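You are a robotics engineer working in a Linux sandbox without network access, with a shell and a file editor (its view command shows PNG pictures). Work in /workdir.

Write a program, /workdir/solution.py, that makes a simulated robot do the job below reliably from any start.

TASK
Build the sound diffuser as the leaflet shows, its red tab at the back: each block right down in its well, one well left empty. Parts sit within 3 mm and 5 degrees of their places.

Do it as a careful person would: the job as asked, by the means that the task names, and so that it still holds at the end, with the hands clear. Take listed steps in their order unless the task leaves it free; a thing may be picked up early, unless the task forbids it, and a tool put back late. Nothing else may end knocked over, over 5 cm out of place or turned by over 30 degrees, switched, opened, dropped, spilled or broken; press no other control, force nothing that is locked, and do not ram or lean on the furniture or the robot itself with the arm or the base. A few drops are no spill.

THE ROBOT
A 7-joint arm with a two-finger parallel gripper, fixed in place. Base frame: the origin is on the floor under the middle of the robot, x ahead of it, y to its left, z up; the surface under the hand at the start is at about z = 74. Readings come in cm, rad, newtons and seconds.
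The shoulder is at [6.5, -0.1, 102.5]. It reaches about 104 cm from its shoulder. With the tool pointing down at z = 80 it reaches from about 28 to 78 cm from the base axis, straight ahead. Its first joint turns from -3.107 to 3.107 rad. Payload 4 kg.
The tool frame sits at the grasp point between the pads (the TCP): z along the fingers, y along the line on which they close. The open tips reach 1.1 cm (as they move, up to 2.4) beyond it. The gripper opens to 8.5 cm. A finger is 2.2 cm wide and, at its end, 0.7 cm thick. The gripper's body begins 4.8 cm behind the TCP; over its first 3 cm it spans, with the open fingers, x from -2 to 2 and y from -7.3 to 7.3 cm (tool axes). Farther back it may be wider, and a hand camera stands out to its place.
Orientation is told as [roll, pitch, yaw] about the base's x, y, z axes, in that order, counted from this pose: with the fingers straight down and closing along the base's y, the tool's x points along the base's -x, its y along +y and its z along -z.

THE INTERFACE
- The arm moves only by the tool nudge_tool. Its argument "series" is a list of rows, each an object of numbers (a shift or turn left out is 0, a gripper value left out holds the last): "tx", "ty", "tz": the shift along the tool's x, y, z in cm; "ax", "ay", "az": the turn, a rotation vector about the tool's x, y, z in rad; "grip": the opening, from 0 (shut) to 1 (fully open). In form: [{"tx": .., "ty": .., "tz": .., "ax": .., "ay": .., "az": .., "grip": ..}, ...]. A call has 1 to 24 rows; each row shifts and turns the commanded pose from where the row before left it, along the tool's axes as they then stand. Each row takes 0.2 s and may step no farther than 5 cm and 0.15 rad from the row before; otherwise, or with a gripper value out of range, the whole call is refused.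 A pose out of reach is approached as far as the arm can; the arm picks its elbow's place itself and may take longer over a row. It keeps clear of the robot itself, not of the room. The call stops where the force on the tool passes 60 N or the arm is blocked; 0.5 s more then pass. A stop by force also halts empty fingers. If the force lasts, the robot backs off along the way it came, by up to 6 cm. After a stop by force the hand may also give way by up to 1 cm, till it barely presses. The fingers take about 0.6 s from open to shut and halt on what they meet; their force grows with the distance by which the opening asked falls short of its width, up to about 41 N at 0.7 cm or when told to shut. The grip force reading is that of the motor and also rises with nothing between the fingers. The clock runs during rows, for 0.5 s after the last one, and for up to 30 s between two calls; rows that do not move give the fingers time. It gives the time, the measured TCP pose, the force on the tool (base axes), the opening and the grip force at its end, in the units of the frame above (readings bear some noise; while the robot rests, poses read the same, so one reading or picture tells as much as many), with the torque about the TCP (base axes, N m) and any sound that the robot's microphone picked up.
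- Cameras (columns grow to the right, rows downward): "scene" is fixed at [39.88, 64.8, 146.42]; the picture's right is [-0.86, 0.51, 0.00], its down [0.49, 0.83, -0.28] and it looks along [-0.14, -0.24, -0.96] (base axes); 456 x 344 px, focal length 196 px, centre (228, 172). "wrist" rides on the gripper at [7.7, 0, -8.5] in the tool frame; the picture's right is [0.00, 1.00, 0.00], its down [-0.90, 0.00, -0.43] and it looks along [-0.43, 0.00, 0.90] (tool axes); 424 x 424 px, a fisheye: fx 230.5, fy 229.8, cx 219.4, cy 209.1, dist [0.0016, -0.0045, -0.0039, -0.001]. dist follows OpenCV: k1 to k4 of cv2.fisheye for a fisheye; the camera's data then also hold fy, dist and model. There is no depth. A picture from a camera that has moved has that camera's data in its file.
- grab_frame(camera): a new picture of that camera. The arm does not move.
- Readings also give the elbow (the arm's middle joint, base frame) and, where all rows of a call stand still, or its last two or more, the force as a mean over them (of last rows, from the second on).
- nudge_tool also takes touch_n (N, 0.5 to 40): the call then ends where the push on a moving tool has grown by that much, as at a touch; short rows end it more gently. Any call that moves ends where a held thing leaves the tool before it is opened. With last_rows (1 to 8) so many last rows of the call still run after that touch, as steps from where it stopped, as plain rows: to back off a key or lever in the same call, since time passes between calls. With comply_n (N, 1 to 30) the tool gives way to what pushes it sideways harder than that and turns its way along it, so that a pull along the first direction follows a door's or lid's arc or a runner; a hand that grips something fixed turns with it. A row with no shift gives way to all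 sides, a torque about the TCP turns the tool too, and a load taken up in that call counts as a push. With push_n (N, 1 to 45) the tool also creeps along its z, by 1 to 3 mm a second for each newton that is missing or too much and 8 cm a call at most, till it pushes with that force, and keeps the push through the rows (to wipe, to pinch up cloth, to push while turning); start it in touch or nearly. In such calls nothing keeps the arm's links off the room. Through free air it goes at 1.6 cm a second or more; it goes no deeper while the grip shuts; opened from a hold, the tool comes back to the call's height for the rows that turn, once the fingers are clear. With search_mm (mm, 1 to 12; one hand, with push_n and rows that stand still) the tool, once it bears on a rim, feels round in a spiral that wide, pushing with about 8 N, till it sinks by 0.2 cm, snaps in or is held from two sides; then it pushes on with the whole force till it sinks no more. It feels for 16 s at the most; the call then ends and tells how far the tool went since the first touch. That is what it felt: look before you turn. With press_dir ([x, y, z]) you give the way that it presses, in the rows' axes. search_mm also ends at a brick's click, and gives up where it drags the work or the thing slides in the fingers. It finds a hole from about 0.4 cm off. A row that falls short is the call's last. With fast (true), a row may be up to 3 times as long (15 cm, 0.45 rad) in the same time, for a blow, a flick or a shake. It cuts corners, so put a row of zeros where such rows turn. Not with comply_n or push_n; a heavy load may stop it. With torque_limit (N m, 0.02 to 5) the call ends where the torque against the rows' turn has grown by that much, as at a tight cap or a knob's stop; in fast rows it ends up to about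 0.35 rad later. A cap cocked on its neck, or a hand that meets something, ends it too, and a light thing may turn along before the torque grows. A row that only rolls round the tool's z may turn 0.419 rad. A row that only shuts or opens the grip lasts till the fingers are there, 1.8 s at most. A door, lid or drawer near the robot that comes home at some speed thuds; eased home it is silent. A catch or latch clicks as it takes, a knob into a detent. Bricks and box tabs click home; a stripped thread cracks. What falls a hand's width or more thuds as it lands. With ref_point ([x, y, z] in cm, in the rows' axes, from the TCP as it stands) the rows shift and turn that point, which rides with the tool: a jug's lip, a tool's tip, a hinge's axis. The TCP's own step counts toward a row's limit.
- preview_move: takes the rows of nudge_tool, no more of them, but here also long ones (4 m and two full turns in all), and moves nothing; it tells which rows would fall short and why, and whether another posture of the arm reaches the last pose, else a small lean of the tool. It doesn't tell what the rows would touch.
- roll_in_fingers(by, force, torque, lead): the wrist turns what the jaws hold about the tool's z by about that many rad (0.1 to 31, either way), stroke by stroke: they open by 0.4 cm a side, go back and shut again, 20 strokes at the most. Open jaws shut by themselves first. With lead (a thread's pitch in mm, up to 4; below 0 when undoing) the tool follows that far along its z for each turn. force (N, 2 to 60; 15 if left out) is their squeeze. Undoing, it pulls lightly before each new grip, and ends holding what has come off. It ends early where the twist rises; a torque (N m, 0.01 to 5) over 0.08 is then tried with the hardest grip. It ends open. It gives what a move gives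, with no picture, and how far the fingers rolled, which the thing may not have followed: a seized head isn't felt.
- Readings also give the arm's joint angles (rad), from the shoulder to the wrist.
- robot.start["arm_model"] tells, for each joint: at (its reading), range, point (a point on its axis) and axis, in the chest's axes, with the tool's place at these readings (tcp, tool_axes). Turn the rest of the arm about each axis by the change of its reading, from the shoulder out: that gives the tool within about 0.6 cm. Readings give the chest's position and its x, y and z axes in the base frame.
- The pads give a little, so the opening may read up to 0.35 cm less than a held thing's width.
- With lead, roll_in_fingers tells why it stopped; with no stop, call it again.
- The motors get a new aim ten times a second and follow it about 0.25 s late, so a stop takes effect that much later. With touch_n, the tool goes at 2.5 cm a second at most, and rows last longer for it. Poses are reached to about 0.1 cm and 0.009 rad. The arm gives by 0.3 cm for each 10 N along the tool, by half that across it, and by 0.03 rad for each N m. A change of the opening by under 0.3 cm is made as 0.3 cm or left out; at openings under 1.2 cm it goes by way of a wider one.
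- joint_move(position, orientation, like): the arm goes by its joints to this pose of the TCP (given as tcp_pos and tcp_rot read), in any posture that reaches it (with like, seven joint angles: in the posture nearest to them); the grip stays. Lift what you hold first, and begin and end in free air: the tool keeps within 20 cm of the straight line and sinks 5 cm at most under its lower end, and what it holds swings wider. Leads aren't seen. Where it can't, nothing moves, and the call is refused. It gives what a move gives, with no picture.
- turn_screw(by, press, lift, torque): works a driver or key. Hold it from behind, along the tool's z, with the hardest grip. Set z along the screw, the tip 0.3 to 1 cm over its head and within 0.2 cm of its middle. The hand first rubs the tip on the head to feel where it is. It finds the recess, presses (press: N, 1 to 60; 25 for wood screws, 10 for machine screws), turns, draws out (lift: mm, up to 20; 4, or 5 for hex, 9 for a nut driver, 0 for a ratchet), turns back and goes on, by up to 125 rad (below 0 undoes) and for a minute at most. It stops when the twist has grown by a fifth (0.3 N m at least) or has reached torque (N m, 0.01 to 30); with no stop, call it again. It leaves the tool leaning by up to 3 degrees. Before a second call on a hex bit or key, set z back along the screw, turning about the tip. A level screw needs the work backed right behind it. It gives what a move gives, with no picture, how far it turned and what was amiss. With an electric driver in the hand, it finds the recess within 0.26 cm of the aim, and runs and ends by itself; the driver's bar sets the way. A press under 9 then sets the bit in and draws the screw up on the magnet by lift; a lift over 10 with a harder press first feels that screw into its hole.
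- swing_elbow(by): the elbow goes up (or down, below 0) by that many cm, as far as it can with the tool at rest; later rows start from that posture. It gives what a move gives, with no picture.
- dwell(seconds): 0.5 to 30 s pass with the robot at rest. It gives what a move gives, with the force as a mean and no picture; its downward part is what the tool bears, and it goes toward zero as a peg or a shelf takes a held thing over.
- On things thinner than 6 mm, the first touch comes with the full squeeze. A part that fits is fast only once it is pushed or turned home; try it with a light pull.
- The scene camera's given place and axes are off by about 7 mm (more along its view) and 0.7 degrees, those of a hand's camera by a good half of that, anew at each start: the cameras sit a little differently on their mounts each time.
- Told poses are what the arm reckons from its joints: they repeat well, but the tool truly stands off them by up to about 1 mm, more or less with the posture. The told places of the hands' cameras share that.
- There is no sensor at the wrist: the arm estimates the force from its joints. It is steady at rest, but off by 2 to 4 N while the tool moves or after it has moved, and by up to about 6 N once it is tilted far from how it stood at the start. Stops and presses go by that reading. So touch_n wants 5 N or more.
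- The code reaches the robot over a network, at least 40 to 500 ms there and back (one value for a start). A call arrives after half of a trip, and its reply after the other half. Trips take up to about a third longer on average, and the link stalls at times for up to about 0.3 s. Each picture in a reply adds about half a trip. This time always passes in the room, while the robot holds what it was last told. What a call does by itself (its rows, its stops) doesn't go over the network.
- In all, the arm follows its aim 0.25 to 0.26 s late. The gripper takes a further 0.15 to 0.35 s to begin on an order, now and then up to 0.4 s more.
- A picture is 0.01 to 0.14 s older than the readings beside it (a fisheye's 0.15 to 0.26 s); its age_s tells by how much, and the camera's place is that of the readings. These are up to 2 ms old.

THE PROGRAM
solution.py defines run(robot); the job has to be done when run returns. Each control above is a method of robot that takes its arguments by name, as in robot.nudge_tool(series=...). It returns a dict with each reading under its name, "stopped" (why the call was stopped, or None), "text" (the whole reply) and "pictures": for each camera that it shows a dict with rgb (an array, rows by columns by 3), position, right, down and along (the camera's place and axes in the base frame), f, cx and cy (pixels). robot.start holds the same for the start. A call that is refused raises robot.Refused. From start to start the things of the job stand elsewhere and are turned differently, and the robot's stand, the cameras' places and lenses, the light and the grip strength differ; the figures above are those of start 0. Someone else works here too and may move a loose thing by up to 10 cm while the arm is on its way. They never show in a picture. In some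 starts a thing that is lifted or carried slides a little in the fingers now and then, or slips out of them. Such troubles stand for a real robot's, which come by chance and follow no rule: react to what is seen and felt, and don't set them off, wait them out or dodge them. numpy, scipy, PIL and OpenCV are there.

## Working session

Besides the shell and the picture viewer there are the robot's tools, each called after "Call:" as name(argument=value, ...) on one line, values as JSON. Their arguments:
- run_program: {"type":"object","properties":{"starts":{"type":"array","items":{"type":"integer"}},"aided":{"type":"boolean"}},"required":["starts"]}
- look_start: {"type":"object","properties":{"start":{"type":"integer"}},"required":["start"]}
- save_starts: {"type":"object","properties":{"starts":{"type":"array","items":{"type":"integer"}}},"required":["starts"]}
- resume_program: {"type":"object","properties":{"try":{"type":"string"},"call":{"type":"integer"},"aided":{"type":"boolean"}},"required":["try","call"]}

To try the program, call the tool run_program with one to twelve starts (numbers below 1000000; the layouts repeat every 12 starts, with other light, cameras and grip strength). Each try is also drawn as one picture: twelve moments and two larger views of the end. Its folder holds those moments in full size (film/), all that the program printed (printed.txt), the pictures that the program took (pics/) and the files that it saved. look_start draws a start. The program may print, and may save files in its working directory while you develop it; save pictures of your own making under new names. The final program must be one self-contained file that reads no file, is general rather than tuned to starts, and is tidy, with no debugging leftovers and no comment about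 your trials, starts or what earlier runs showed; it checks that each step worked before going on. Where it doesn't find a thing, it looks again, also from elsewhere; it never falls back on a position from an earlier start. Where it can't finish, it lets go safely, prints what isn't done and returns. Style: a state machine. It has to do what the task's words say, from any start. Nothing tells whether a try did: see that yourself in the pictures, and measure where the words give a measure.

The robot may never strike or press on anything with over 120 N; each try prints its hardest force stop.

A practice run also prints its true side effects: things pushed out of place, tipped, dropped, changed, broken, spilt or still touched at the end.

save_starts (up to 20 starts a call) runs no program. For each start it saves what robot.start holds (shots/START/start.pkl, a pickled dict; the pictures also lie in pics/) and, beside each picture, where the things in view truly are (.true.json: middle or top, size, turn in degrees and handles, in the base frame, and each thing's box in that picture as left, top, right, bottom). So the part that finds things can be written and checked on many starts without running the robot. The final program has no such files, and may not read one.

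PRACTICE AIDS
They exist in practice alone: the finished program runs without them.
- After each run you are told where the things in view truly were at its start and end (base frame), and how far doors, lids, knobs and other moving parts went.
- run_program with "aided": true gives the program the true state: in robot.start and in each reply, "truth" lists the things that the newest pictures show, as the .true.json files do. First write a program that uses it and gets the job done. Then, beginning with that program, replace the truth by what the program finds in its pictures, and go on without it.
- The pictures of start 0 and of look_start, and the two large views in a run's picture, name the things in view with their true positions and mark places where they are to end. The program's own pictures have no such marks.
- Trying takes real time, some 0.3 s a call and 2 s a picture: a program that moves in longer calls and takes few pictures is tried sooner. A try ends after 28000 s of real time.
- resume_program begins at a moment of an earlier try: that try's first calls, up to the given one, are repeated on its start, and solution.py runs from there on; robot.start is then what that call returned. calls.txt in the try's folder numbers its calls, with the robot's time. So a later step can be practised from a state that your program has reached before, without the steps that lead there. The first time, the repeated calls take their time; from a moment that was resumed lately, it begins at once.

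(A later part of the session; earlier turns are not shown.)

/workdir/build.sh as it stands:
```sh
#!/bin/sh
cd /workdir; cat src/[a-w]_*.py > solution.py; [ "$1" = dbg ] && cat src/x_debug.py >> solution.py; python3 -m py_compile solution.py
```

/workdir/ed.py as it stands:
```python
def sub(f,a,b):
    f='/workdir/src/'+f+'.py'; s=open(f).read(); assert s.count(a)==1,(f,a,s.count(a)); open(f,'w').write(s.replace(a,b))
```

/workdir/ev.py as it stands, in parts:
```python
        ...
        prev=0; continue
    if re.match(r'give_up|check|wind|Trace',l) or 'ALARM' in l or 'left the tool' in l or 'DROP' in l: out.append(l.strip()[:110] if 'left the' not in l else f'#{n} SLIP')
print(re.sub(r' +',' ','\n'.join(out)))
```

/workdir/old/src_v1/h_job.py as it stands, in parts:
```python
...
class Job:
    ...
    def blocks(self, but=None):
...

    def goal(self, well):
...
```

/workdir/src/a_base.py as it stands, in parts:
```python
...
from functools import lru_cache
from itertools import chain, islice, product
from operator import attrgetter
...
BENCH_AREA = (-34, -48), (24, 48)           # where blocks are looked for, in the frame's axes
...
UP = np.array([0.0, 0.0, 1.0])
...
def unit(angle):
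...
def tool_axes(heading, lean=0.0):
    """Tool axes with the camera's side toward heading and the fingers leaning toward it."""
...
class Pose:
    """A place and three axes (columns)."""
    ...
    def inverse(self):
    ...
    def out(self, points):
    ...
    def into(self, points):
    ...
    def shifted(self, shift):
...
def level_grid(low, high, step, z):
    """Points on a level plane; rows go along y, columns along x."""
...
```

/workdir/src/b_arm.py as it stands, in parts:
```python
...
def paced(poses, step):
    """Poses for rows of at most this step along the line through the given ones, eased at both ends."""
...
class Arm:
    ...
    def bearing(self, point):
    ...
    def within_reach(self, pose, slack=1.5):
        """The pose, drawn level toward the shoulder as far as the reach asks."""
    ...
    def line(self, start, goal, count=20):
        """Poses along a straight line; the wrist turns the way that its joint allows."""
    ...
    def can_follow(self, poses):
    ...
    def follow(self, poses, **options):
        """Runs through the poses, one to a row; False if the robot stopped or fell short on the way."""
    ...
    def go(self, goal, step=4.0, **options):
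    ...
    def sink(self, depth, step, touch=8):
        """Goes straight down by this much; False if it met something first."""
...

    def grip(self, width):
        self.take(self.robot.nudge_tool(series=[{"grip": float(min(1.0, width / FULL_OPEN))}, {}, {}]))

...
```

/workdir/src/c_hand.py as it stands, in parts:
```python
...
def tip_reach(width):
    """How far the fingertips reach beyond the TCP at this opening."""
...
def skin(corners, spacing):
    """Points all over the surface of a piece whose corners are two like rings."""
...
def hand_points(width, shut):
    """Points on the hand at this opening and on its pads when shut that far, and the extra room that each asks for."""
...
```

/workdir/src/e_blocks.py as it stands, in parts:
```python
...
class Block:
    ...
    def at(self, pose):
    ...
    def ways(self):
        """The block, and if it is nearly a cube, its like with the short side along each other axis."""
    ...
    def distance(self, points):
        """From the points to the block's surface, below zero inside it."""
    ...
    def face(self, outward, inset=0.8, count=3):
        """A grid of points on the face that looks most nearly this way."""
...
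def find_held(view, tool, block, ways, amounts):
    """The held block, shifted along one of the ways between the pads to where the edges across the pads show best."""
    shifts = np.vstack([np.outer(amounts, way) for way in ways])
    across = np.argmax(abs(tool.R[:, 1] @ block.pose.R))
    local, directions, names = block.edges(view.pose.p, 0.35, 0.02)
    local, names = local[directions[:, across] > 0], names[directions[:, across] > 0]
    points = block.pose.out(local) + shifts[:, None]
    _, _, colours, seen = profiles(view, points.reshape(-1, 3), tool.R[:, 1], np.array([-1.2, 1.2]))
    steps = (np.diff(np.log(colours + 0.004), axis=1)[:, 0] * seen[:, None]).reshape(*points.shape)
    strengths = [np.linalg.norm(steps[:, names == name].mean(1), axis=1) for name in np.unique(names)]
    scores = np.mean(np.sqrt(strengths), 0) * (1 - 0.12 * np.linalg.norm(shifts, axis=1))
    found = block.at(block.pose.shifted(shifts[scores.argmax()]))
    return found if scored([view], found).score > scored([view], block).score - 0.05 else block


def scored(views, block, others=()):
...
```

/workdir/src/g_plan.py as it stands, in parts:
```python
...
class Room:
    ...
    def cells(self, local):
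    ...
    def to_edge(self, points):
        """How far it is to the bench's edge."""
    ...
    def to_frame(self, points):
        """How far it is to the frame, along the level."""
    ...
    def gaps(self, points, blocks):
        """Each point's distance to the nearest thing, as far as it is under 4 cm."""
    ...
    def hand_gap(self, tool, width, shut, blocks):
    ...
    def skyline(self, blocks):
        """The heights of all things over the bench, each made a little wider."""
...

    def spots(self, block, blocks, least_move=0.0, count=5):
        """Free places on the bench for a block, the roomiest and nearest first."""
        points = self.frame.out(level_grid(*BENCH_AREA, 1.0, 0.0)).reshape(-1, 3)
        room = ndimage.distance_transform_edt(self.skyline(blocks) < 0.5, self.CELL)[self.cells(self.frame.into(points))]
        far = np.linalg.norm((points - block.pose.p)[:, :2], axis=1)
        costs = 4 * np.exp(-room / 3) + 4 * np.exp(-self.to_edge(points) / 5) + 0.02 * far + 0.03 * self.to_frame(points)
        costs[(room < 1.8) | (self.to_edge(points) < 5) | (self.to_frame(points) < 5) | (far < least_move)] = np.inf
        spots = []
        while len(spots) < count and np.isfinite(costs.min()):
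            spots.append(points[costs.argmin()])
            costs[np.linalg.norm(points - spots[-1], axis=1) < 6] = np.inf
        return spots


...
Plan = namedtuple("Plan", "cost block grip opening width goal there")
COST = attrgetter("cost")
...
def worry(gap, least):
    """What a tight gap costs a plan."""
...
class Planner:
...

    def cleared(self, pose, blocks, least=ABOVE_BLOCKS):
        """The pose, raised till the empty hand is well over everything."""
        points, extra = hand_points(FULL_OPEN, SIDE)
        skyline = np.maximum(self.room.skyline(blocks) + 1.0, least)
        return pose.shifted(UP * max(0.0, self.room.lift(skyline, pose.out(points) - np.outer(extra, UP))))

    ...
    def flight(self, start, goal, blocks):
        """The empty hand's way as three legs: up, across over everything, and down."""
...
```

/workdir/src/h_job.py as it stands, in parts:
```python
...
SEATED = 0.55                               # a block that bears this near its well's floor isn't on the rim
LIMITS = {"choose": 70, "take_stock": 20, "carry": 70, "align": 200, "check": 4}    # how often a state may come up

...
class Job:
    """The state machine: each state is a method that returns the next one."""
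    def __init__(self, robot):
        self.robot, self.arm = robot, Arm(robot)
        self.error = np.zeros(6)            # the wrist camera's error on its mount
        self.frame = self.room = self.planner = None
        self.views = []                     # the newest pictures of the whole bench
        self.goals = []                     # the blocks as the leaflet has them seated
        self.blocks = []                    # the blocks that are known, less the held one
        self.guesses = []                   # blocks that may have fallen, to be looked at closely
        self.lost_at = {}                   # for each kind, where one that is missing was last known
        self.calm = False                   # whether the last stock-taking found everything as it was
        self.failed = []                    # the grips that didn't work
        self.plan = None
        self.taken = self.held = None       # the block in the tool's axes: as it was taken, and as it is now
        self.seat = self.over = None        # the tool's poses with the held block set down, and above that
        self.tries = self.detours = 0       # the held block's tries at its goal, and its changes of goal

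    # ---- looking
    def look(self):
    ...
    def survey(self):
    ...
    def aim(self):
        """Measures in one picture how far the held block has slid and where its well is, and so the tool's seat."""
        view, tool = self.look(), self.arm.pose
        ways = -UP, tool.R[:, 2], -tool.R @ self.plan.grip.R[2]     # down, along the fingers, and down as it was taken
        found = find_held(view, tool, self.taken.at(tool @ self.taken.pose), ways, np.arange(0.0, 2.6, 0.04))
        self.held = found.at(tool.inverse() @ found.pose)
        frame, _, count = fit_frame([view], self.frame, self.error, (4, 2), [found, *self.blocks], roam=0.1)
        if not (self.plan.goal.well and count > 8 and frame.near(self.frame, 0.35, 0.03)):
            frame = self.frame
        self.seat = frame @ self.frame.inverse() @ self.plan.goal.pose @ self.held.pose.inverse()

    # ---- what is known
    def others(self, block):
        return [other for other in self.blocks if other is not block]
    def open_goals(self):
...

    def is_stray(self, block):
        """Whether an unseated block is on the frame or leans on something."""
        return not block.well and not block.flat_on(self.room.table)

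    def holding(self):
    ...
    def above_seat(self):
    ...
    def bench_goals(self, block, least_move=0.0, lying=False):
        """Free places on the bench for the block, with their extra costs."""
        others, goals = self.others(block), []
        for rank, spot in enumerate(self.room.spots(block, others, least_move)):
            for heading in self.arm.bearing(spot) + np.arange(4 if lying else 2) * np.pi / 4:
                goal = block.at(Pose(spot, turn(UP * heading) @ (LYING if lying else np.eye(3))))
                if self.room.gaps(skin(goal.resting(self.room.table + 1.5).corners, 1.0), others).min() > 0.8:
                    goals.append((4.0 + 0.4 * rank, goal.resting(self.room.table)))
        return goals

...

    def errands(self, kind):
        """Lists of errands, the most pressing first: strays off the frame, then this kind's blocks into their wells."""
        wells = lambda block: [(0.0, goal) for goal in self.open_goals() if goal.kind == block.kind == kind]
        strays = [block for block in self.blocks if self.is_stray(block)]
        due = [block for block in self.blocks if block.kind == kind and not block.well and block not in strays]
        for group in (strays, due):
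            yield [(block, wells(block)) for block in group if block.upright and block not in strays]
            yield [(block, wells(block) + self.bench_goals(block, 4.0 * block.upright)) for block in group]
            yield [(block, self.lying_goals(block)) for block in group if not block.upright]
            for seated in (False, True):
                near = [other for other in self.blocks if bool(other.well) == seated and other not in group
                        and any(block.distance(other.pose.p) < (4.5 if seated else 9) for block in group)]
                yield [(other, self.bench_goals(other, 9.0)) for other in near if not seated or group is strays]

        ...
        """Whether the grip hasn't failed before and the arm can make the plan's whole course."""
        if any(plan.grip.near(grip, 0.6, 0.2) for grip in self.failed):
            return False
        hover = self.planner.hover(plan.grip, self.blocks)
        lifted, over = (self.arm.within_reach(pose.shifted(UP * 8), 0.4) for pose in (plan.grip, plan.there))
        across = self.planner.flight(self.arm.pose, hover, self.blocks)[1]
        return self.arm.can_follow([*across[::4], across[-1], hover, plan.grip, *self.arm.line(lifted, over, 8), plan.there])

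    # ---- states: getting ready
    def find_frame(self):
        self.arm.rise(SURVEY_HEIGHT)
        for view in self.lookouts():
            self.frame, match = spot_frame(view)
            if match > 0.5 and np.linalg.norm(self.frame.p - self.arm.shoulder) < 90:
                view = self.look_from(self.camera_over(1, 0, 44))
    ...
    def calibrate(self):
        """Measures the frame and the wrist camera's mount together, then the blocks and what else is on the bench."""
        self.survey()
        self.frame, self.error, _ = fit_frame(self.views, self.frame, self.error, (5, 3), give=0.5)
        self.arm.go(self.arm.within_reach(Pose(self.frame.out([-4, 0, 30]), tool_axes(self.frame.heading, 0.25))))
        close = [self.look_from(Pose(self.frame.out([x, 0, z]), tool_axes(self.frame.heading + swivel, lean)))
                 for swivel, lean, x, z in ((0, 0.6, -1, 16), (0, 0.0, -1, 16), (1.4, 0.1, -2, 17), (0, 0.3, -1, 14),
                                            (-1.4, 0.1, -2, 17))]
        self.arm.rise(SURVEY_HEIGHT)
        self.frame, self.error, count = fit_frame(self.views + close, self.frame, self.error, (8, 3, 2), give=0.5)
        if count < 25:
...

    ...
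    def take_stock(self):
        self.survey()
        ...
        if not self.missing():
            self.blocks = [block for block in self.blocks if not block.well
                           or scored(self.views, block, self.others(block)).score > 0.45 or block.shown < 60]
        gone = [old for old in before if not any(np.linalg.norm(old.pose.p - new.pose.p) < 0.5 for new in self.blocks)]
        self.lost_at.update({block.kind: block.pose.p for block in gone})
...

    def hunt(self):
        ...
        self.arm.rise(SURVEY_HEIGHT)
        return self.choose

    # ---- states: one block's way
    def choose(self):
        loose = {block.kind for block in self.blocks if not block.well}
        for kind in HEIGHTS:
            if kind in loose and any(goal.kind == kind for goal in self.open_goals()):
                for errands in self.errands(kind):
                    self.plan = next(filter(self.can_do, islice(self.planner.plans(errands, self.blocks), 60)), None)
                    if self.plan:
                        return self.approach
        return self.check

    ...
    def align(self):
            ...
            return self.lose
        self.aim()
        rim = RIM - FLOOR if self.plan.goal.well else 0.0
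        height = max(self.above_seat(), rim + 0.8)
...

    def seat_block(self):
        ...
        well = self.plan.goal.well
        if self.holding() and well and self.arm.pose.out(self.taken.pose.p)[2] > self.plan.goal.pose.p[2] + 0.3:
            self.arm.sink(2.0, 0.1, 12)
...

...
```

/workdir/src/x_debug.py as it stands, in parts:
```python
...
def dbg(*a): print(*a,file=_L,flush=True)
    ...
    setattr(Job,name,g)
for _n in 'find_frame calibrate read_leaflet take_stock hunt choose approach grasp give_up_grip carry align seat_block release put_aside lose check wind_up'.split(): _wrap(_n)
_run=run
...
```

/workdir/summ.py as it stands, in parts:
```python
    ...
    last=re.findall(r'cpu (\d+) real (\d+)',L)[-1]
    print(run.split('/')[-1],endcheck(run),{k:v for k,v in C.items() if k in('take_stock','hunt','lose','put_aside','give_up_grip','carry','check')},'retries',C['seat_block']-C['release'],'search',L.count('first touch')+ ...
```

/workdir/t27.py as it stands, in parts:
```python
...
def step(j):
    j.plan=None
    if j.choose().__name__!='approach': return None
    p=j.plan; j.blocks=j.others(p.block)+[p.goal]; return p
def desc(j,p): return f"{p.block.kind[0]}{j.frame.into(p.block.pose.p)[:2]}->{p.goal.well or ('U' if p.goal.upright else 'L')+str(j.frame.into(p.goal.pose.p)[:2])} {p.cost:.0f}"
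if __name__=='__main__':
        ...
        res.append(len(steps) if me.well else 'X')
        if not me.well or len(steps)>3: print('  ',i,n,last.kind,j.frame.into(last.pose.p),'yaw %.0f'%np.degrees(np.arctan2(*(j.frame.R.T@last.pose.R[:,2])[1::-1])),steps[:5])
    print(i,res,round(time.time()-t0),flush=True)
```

```bash
cd /workdir && python3 - <<'EOF'
from ed import sub
sub('e_blocks','''tool.R[:, 1], np.array([-1.2, 1.2]))
    steps = (np.diff(np.log(colours + 0.004), axis=1)[:, 0] * seen[:, None]).reshape(*points.shape)
''','''tool.R[:, 1], np.array([-3.6, -1.2, 1.2, 3.6]))
    steps = ([0.5, -1.5, 1.5, -0.5] @ np.log(colours + 0.004) * seen[:, None]).reshape(points.shape)   # blind to shading
''')
sub('e_blocks',"np.mean(np.sqrt(strengths), 0) * (1 - 0.12 * np.linalg.norm(shifts, axis=1))","np.log(np.add(strengths, 0.03)).mean(0) - 0.33 * np.linalg.norm(shifts, axis=1)")

sub('g_plan','''    def spots(self, block, blocks, least_move=0.0, count=5):
        """Free places on the bench for a block, the roomiest and nearest first."""
        points = self.frame.out(level_grid(*BENCH_AREA, 1.0, 0.0)).reshape(-1, 3)
        room = ndimage.distance_transform_edt(self.skyline(blocks) < 0.5, self.CELL)[self.cells(self.frame.into(points))]
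        far = np.linalg.norm((points - block.pose.p)[:, :2], axis=1)
        costs = 4 * np.exp(-room / 3) + 4 * np.exp(-self.to_edge(points) / 5) + 0.02 * far + 0.03 * self.to_frame(points)
        costs[(room < 1.8) | (self.to_edge(points) < 5) | (self.to_frame(points) < 5) | (far < least_move)] = np.inf
        spots = []
        while len(spots) < count and np.isfinite(costs.min()):
            spots.append(points[costs.argmin()])
            costs[np.linalg.norm(points - spots[-1], axis=1) < 6] = np.inf
        return spots
''','''    def to_things(self, points, blocks):
        """How far it is to the nearest thing in the skyline, along the level."""
        return ndimage.distance_transform_edt(self.skyline(blocks) < 0.5, self.CELL)[self.cells(self.frame.into(points))]

    def spots(self, block, blocks, least_move=0.0, count=6):
        """Free places on the bench for a block, with their costs: roomy, near, and away from the edge is cheap."""
        points = self.frame.out(level_grid(*BENCH_AREA, 1.0, 0.0)).reshape(-1, 3)
        room, inland, apart = self.to_things(points, blocks), self.to_edge(points), self.to_frame(points)
        far = np.linalg.norm((points - block.pose.p)[:, :2], axis=1)
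        costs = 4 * np.exp(-room / 3) + 9 * np.exp(-inland / 7) + 0.02 * far + 0.03 * apart
        costs[(room < 1.8) | (inland < 5) | (apart < 5) | (far < least_move)] = np.inf
        spots = []
        while len(spots) < count and np.isfinite(costs.min()):
            spots.append((costs.min(), points[costs.argmin()]))
            costs[np.linalg.norm(points - spots[-1][1], axis=1) < 6] = np.inf
        return spots
''')
sub('g_plan','''    def cleared(self, pose''','''    def drag_shift(self, block, others):
        """The free level shift that brings a block the most into the open and toward the arm; None if none does."""
        body = skin(block.corners, 1.0)
        body = body[body[:, 2] > self.room.table + 1.0]
        least = min(0.3, self.room.gaps(body, others).min()) - 0.3
        is_free = lambda shift: self.room.gaps(body + shift, others).min() > least
        shifts = np.array([0 * UP] + [shift for heading in np.arange(16) * np.pi / 8
                                      for shift in takewhile(is_free, np.outer(np.arange(1, 9), unit(heading)))])
        places = block.pose.p + shifts
        costs = 3 * np.exp(-self.room.to_things(body + shifts[:, None], others) / 2).mean(1)
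        costs += 9 * np.exp(-self.room.to_edge(places) / 7) + 0.1 * np.linalg.norm(places - self.arm.shoulder, axis=1)
        return shifts[costs.argmin()] if costs.min() < costs[0] - 0.15 else None

    def drags(self, block, others):
        """Plans to draw a block into the open with the shut fingers on its top, the cheapest first."""
        shift, spot, plans = self.drag_shift(block, others), block.face(UP).mean(0), []
        if shift is None:
            return plans
        points, extra = hand_points(0.0, 0.0)
        for swivel, lean in product(np.arange(-6, 7) * 0.4, np.radians(np.arange(-45, 46, 7.5))):
            R = tool_axes(self.arm.bearing(spot) + swivel, lean)
            touch = Pose(spot - R @ [-1.1 * np.sign(lean), 0, tip_reach(0.0)], R)
            poses = [touch.shifted(shift * share) for share in (0.0, 0.5, 1.0)]
            cost = max(map(self.strain, poses))
            if np.isfinite(cost) and block.distance(touch.out(points[extra > 0])).min() > 0.2:
                cost += worry(min(self.room.hand_gap(pose, 0.0, 0.0, others) for pose in poses), 0.1)
                plans.append(Plan(cost, block, touch, 0.0, 0.0, block.at(block.pose.shifted(shift)), poses[-1]))
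        return sorted((plan for plan in plans if np.isfinite(plan.cost)), key=COST)

    def cleared(self, pose''')
sub('a_base',"from itertools import chain, islice, product","from itertools import chain, islice, product, takewhile")
sub('b_arm','''    def grip(self, width):''','''    def wipe(self, shift):
        """Moves along the level by this shift while pressing down lightly."""
        poses = paced([self.pose, self.pose.shifted(shift)], 0.4)
        self.follow(poses, push_n=8, press_dir=(-self.pose.R[2]).tolist())

    def grip(self, width):''')

J='h_job'
sub(J,'''        for rank, spot in enumerate(self.room.spots(block, others, least_move)):''','''        for cost, spot in self.room.spots(block, others, least_move):''')
sub(J,"(4.0 + 0.4 * rank, goal","(2.0 + cost, goal")
s=open('src/h_job.py').read(); a=s.index("    def errands(self, kind):"); b=s.index("    # ---- states: getting ready")
s=s[:a]+'''    def options(self, kind):
        """Runs of plans, the most pressing first: strays onto the open bench, then this kind's blocks into their wells."""
        def plans(blocks, goals):
            return self.planner.plans([(block, goals(block)) for block in blocks], self.blocks)

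        def near(group, reach):
            return [other for other in self.blocks
                    if other not in group and any(block.distance(other.pose.p) < reach for block in group)]

        wells = [(0.0, goal) for goal in self.open_goals() if goal.kind == kind]
        strays = [block for block in self.blocks if self.is_stray(block)]
        due = [block for block in self.blocks if block.kind == kind and not block.well and block not in strays]
        for group, homes in ((strays, []), (due, wells)):
            fallen = [block for block in group if not block.upright]
            yield plans([block for block in group if block.upright], lambda block: homes)
            yield plans(group, lambda block: homes + self.bench_goals(block, 4.0 * block.upright))
            yield plans(fallen, self.lying_goals)
            for block in fallen:
                if self.drags < MOST_DRAGS and self.room.to_frame(block.pose.p) > 0:
                    yield self.planner.drags(block, self.others(block))
            yield plans([other for other in near(group, 9) if not other.well], lambda other: self.bench_goals(other, 9.0))
            if group is strays:
                yield plans([other for other in near(group, 4.5) if other.well], lambda other: self.bench_goals(other, 9.0))

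    def feasible(self, plans):
        """The first plan whose grip hasn't failed before and whose whole course the arm can make."""
        refused = []
        for plan in takewhile(lambda _: len(refused) < 30, plans):
            if any(plan.grip.near(grip, 0.6, 0.2) for grip in self.failed):
                continue
            if any(pose.near(other, 3.0, 0.05) for pose in (plan.grip, plan.there) for other in refused):
                continue
            hover = self.planner.hover(plan.grip, self.blocks)
            across = self.planner.flight(self.arm.pose, hover, self.blocks)[1]
            coming = [*across[::4], across[-1], hover, plan.grip]
            lifted, over = (self.arm.within_reach(pose.shifted(UP * 8), 0.4) for pose in (plan.grip, plan.there))
            if self.arm.can_follow([*coming, *self.arm.line(lifted, over, 8), plan.there]):
                return plan
            refused.append(plan.there if self.arm.can_follow(coming) else plan.grip)
        return None

'''+s[b:]
open('src/h_job.py','w').write(s)
sub(J,'''                for errands in self.errands(kind):
                    self.plan = next(filter(self.can_do, islice(self.planner.plans(errands, self.blocks), 60)), None)
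''','''                for plans in self.options(kind):
                    self.plan = self.feasible(plans)
''')
sub(J,'''                return self.choose
        return self.grasp
''','''                return self.choose
        return self.grasp if plan.width else self.drag

    def drag(self):
        """Draws a block that can't be gripped where it lies; where it ends is looked at afresh."""
        plan = self.plan
        self.drags += 1
        if self.arm.go(plan.grip.shifted(UP * 1.5), 1.0, touch_n=10) and not self.arm.sink(2.5, 0.2):
            self.arm.wipe((plan.goal.pose.p - plan.block.pose.p) * [1, 1, 0])
        return self.give_up_grip
''')
sub(J,'''# the held block's tries at its goal, and its changes of goal
''','''# the held block's tries at its goal, and its changes of goal
        self.drags = 0
''')
sub(J,'''LIMITS = {''','''MOST_DRAGS = 6
LIMITS = {''')
sub(J,'''        self.held = found.at(tool.inverse() @ found.pose)
        frame, _, count''','''        self.held = found.at(tool.inverse() @ found.pose)
        askew = found.score < 0.18 and found.shown >= 25
        frame, _, count''')
sub(J,'''        """Measures in one picture how far the held block has slid and where its well is, and so the tool's seat."""''',
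'''        """Measures the held block's slide and its well's place, and so the tool's seat; False if it sits askew."""''')
sub(J,'''@ self.held.pose.inverse()

    # ---- what is known''','''@ self.held.pose.inverse()
        return not askew

    # ---- what is known''')
sub(J,'''        self.aim()
        rim =''','''        if not self.aim() and self.plan.goal.well:
            return self.put_aside
        rim =''')
sub(J,'''        if self.holding() and well and self.arm.pose.out(self.taken.pose.p)[2] > self.plan.goal.pose.p[2] + 0.3:''',
'''        if self.holding() and well and self.above_seat() > 0.3:''')
sub(J,'''        self.survey()
        amiss = [block for block in self.blocks
                 if block.well and scored(self.views, block, self.others(block)).score < 0.45 and block.shown >= 60]
        if amiss or self.open_goals():
            self.failed = []
            return self.take_stock
        return None
''','''        self.failed = []
        if not self.open_goals():
            self.survey()
            if all(map(self.still_seated, self.blocks)):
                return None
        return self.take_stock
''')
sub(J,'''            self.blocks = [block for block in self.blocks if not block.well
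                           or scored(self.views, block, self.others(block)).score > 0.45 or block.shown < 60]
''','''            self.blocks = [block for block in self.blocks if not block.well or self.still_seated(block)]
''')
sub(J,'''    def is_stray(self, block):''','''    def still_seated(self, block):
        """Whether the pictures of the whole bench show a seated block as it should be, as far as they show it."""
        return scored(self.views, block, self.others(block)).score > 0.45 or block.shown < 60

    def is_stray(self, block):''')
sub('x_debug','approach grasp give_up','approach drag grasp give_up')
EOF
export OMP_NUM_THREADS=1; sed -i 's/j.plan=None/j.plan=None; j.drags=0/; s/{p.cost:.0f}"/{p.cost:.0f}{\x27\x27 if p.width else \x27 DRAG\x27}"/; s/or len(steps)>3:/or len(steps)>3 or "DRAG" in str(steps):/' t27.py;  (timeout 570 python3 t27.py 18 4 5 0 > v/o1.txt &  timeout 570 python3 t27.py 18 7 11 1 > v/o2.txt; wait); cat v/o1.txt v/o2.txt | cut -c1-260; python3 t30.py 008_start[01456] 014 015 | grep -v 'start7 9[345]\|start7 960\|start4 1[78]\|start0 60'
```

```text
   4 1 brown [15.3 -1.7  1.9] yaw 75 ['FAIL']
4 [2, 'X', 2, 1, 2, 1, 2, 3, 1, 1, 2, 2, 2, 2, 1, 3, 1, 3] 93
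   5 6 brown [14.1 15.6  1.9] yaw -47 ['b[14.1 15.6]->L[ 6.7 18.6] 2 DRAG', 'b[ 6.7 18.6]->L[-1.3 18.7] 1 DRAG', 'b[-1.3 18.7]->U[-13.  15.] 20', 'b[-13.  15.]->(1, 1) 2']
   5 14 teal [ 6.9 27.   1.9] yaw 11 ['other b[ 4.4 16.9]->U[-5. 17.] 5', 'other b[11.4 22.7]->U[ 5. 16.] 8', 't[ 6.9 27. ]->L[-0.5 23.9] 6 DRAG', 't[-0.5 23.9]->L[ -8. -17.] 12', 't[ -8. -17.]->(0, 0) 10']
5 [3, 2, 2, 2, 1, 2, 4, 2, 1, 2, 3, 3, 1, 2, 5, 2, 1, 3] 101
0 [2, 2, 3, 1, 2, 2, 1, 2, 2, 2, 1, 3, 2, 2, 2, 2, 2, 2] 84
   7 2 brown [ 14.7 -18.2   1.9] yaw -91 ['b[ 14.7 -18.2]->L[  7.4 -15.2] 2 DRAG', 'b[  7.4 -15.2]->U[ -8. -17.] 14', 'b[ -8. -17.]->(1, 1) 2']
   7 4 brown [13.5 18.1  1.9] yaw -63 ['b[13.5 18.1]->L[ 5.5 18. ] 1 DRAG', 'b[ 5.5 18. ]->L[-2.5 18. ] 0 DRAG', 'b[-2.5 18. ]->U[-14.  14.] 17', 'b[-14.  14.]->(1, 1) 2']
7 [2, 2, 3, 2, 4, 1, 2, 2, 2, 2, 1, 1, 2, 2, 1, 2, 2, 2] 74
   11 6 brown [15.3 17.8  1.9] yaw 52 ['b[15.3 17.8]->L[ 7.3 17.8] 2 DRAG', 'b[ 7.3 17.8]->L[-4. 17.] 8', 'b[-4. 17.]->U[-4. 17.] 13', 'b[-4. 17.]->(1, 1) 2']
11 [1, 2, 3, 1, 2, 1, 4, 1, 3, 2, 2, 2, 2, 1, 1, 2, 1, 2] 78
   1 17 brown [-3.1 26.   1.9] yaw 173 ['b[-3.1 26. ]->L[-3.1 18. ] 2 DRAG', 'b[-3.1 18. ]->U[-3. 18.] 13', 'b[-3. 18.]->(1, 1) 2']
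1 [2, 2, 2, 2, 1, 1, 2, 2, 2, 2, 3, 2, 1, 3, 2, 2, 2, 3] 101
008_start4 77 cream lean 5 slide -0.43 [ 0.01 -0.31  0.79] 19
008_start4 79 cream lean 5 slide -0.45 [ 0.02 -0.33  0.66] 19
008_start6 203 teal lean 15 slide -0.53 [-0.04 -0.53  0.68] 34
015_start7 434 orange lean 40 slide 0.36 [0.1  0.36 0.57] 12
015_start7 437 orange lean 40 slide 0.35 [0.12 0.43 0.6 ] 12
401 [[0.05 0.15 0.23]
 [0.06 0.17 0.3 ]]
```

```bash
cd /workdir
python3 - <<'EOF'
from ed import sub
sub('x_debug',"_DROP={} ","_FORCE_DRAG=3; _DROP={3:.45,6:.6,9:.35,12:.5,15:.3,18:.55,21:.4} ")
sub('x_debug',"_init=Job.__init__","""_op=Job.options
def _o(s,kind):
    if s.drags<_FORCE_DRAG:
        for b in s.blocks:
            if not b.upright and s.room.to_frame(b.pose.p)>0: yield s.planner.drags(b,s.others(b))
    yield from _op(s,kind)
Job.options=_o
_init=Job.__init__""")
sub('x_debug',"'open %.1f'%p.opening)","'open %.1f'%p.opening); p.width or dbg('   DRAGGING')")
EOF
sed -i "s/or 'DROP' in l/or 'DROP' in l or 'DRAG' in l/" ev.py; sed -i "s/'give_up_grip','carry'/'give_up_grip','drag','carry'/" summ.py; ./build.sh dbg
```

```text
(no output)
```

Call:
run_program(starts=[1,2,3,5], aided=true)

```text
start 1: the program ran to its end; ended at 3006 s after 1615 calls; force stops 0; side effects: wj block on the floor; picture: runs/016_start1/film.png
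truly, at the start (base frame, cm): diffuser block middle [48.2, 29.5, 78.1], turned -148.0 degrees; diffuser block middle [23.9, 27.9, 75.7], turned -43.0 degrees; diffuser block middle [56.4, 38.8, 79.3], turned -81.0 degrees; diffuser block middle [33.7, 30.6, 76.9], turned 95.0 degrees; diffuser block middle [23.4, 37.2, 76.9], turned -49.0 degrees; diffuser block middle [51.9, 23.5, 79.3], turned 40.0 degrees; diffuser block middle [40.0, 24.0, 78.1], turned -116.0 degrees; diffuser block middle [33.0, 54.5, 79.3], turned 126.0 degrees; diffuser block middle [29.6, 23.0, 75.7], turned 30.0 degrees; diffuser block middle [23.5, 51.0, 78.1], turned 20.0 degrees; diffuser block middle [16.1, 33.0, 75.7], turned 32.0 degrees; diffuser block middle [6.7, 60.5, 75.7], turned 39.0 degrees; diffuser block middle [16.2, 42.6, 78.1], turned -59.0 degrees; diffuser block middle [33.5, 14.8, 76.9], turned -46.0 degrees; diffuser block middle [23.7, 61.8, 79.3], turned -169.0 degrees; thumb nut middle [14.3, 64.3, 92.2], turned -45.0 degrees
truly, at the end (base frame, cm): diffuser block middle [46.6, 39.5, 79.0], turned 135.0 degrees; diffuser block middle [-59.4, 42.3, 1.9], turned -61.0 degrees; diffuser block middle [46.6, 45.6, 80.2], turned -45.0 degrees; diffuser block middle [37.5, 48.7, 77.8], turned 135.0 degrees; diffuser block middle [37.4, 36.4, 77.8], turned -135.0 degrees; diffuser block middle [40.4, 33.4, 80.2], turned 45.0 degrees; diffuser block middle [34.4, 39.6, 79.0], turned -134.0 degrees; diffuser block middle [40.5, 45.6, 80.2], turned -45.0 degrees; diffuser block middle [43.5, 36.4, 76.6], turned -45.0 degrees; diffuser block middle [40.5, 51.7, 79.0], turned 135.0 degrees; diffuser block middle [31.3, 42.7, 76.6], turned 44.0 degrees; diffuser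 block middle [37.5, 42.6, 76.6], turned -135.0 degrees; diffuser block middle [40.5, 39.5, 79.0], turned -135.0 degrees; diffuser block middle [49.6, 42.6, 77.8], turned -45.0 degrees; diffuser block middle [34.3, 45.7, 80.2], turned -135.0 degrees; diffuser leaflet middle [67.0, 55.1, 87.3], turned -39.0 degrees
Stopped: too many attempts
Not done: the cream block of row 1 from the tab, well 2 from the left.

start 2: the program ran to its end; ended at 1704 s after 999 calls; force stops 0; side effects: none; picture: runs/016_start2/film.png
truly, at the start (base frame, cm): diffuser block middle [44.5, 27.4, 78.1], turned -3.0 degrees; diffuser block middle [28.3, 33.6, 75.7], turned -37.0 degrees; diffuser block middle [59.5, 34.2, 79.3], turned 45.0 degrees; diffuser block middle [33.6, 27.4, 76.9], turned -40.0 degrees; diffuser block middle [24.3, 38.9, 76.9], turned -62.0 degrees; diffuser block middle [48.6, 32.7, 79.3], turned 142.0 degrees; diffuser block middle [51.9, 25.2, 78.1], turned 67.0 degrees; diffuser block middle [34.5, 59.0, 79.3], turned 128.0 degrees; diffuser block middle [30.1, 22.1, 75.7], turned -35.0 degrees; diffuser block middle [24.0, 53.2, 78.1], turned -28.0 degrees; diffuser block middle [20.0, 34.3, 75.7], turned 42.0 degrees; diffuser block middle [10.2, 41.7, 75.7], turned -62.0 degrees; diffuser block middle [17.4, 43.8, 78.1], turned -67.0 degrees; diffuser block middle [39.4, 22.3, 76.9], turned -145.0 degrees; diffuser block middle [29.8, 63.6, 79.3], turned -107.0 degrees; diffuser frame middle [41.6, 43.8, 75.1], turned -45.0 degrees
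truly, at the end (base frame, cm): diffuser block middle [34.2, 39.6, 79.0], turned -45.0 degrees; diffuser block middle [43.5, 36.5, 76.6], turned 135.0 degrees; diffuser block middle [46.6, 45.6, 80.2], turned 45.0 degrees; diffuser block middle [37.4, 36.4, 77.8], turned -135.0 degrees; diffuser block middle [37.3, 48.7, 77.8], turned -135.0 degrees; diffuser block middle [40.4, 33.5, 80.2], turned -135.0 degrees; diffuser block middle [40.4, 39.5, 79.0], turned 135.0 degrees; diffuser block middle [34.2, 45.7, 80.2], turned 45.0 degrees; diffuser block middle [37.4, 42.6, 76.6], turned -45.0 degrees; diffuser block middle [40.4, 51.8, 79.0], turned -45.0 degrees; diffuser block middle [31.2, 42.6, 76.6], turned 45.0 degrees; diffuser block middle [43.5, 48.8, 76.6], turned -45.0 degrees; diffuser block middle [46.5, 39.5, 79.0], turned 45.0 degrees; diffuser block middle [49.5, 42.6, 77.8], turned -45.0 degrees; diffuser block middle [40.5, 45.7, 80.2], turned -135.0 degrees; thumb nut middle [14.3, 64.3, 92.2], turned -45.0 degrees
truly, parts that move: case lid turns from 0 (shut) to 105 (open) degrees: 105 at the start, 105 to 105 on the way, 105 at the end

start 3: the program ran to its end; ended at 1423 s after 860 calls; force stops 0; side effects: none; picture: runs/016_start3/film.png
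truly, at the start (base frame, cm): diffuser block middle [57.6, 34.4, 78.1], turned -40.0 degrees; diffuser block middle [31.0, 38.1, 75.7], turned -42.0 degrees; diffuser block middle [65.5, 31.8, 79.3], turned -3.0 degrees; diffuser block middle [43.1, 27.8, 76.9], turned -49.0 degrees; diffuser block middle [31.4, 25.1, 76.9], turned -2.0 degrees; diffuser block middle [63.4, 39.8, 79.3], turned -138.0 degrees; diffuser block middle [53.2, 25.0, 78.1], turned 6.0 degrees; diffuser block middle [45.3, 65.4, 79.3], turned -38.0 degrees; diffuser block middle [35.7, 32.4, 75.7], turned -30.0 degrees; diffuser block middle [32.9, 51.7, 78.1], turned -133.0 degrees; diffuser block middle [24.7, 36.4, 75.7], turned 129.0 degrees; diffuser block middle [12.6, 45.1, 75.7], turned 131.0 degrees; diffuser block middle [27.0, 46.2, 78.1], turned 117.0 degrees; diffuser block middle [43.5, 18.5, 76.9], turned 110.0 degrees; diffuser block middle [30.5, 58.4, 79.3], turned 175.0 degrees; pencil microphone middle [52.5, 6.6, 76.2], turned -135.0 degrees
truly, at the end (base frame, cm): diffuser block middle [53.7, 39.6, 79.0], turned -46.0 degrees; diffuser block middle [44.6, 42.8, 76.6], turned -135.0 degrees; diffuser block middle [47.6, 33.5, 80.2], turned -134.0 degrees; diffuser block middle [56.8, 42.7, 77.8], turned -45.0 degrees; diffuser block middle [44.5, 48.8, 77.8], turned 45.0 degrees; diffuser block middle [47.6, 45.8, 80.2], turned -45.0 degrees; diffuser block middle [47.6, 39.6, 79.0], turned 45.0 degrees; diffuser block middle [53.7, 45.7, 80.2], turned -45.0 degrees; diffuser block middle [50.6, 36.6, 76.6], turned 45.0 degrees; diffuser block middle [47.6, 51.9, 79.0], turned 135.0 degrees; diffuser block middle [38.4, 42.7, 76.6], turned 134.0 degrees;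 diffuser block middle [50.6, 48.8, 76.6], turned 135.0 degrees; diffuser block middle [41.4, 39.6, 79.0], turned 135.0 degrees; diffuser block middle [44.5, 36.6, 77.8], turned 135.0 degrees; diffuser block middle [41.4, 45.8, 80.2], turned 135.0 degrees; pencil microphone middle [56.1, 10.1, 76.2], turned 45.0 degrees
truly, parts that move: case lid turns from 0 (shut) to 105 (open) degrees: 105 at the start, 105 to 105 on the way, 105 at the end

start 5: the program ran to its end; ended at 1662 s after 881 calls; force stops 0; side effects: none; picture: runs/016_start5/film.png
truly, at the start (base frame, cm): diffuser block middle [51.4, 36.4, 78.1], turned -49.0 degrees; diffuser block middle [31.8, 46.0, 75.7], turned -54.0 degrees; diffuser block middle [61.7, 47.9, 79.3], turned -174.0 degrees; diffuser block middle [39.3, 38.2, 76.9], turned 56.0 degrees; diffuser block middle [27.1, 41.7, 76.9], turned -35.0 degrees; diffuser block middle [57.8, 42.4, 79.3], turned 131.0 degrees; diffuser block middle [45.5, 33.2, 78.1], turned -57.0 degrees; diffuser block middle [36.0, 77.3, 79.3], turned -100.0 degrees; diffuser block middle [32.3, 33.1, 75.7], turned -30.0 degrees; diffuser block middle [28.5, 57.1, 78.1], turned -22.0 degrees; diffuser block middle [16.8, 46.9, 75.7], turned -116.0 degrees; diffuser block middle [13.5, 53.6, 75.7], turned 170.0 degrees; diffuser block middle [26.5, 67.9, 78.1], turned -76.0 degrees; diffuser block middle [37.8, 26.4, 76.9], turned 161.0 degrees; diffuser block middle [35.2, 68.3, 79.3], turned -31.0 degrees; pencil microphone middle [49.0, 17.2, 76.2], turned -135.0 degrees
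truly, at the end (base frame, cm): diffuser block middle [44.1, 50.0, 79.0], turned -45.0 degrees; diffuser block middle [41.0, 53.1, 76.6], turned -45.0 degrees; diffuser block middle [50.2, 56.3, 80.2], turned -135.0 degrees; diffuser block middle [41.0, 59.2, 77.8], turned -45.0 degrees; diffuser block middle [53.2, 53.1, 77.8], turned -135.0 degrees; diffuser block middle [44.0, 43.9, 80.2], turned 135.0 degrees; diffuser block middle [50.2, 50.1, 79.0], turned -135.0 degrees; diffuser block middle [44.0, 56.2, 80.2], turned -136.0 degrees; diffuser block middle [47.1, 59.2, 76.6], turned 45.0 degrees; diffuser block middle [37.9, 50.1, 79.0], turned 45.0 degrees; diffuser block middle [35.0, 53.2, 76.6], turned -45.0 degrees; diffuser block middle [47.1, 46.9, 76.6], turned 45.0 degrees; diffuser block middle [44.0, 62.3, 79.0], turned -136.0 degrees; diffuser block middle [41.1, 47.0, 77.8], turned 135.0 degrees; diffuser block middle [37.9, 56.2, 80.2], turned -45.0 degrees; thumb nut middle [17.8, 75.0, 92.2], turned -45.0 degrees
```

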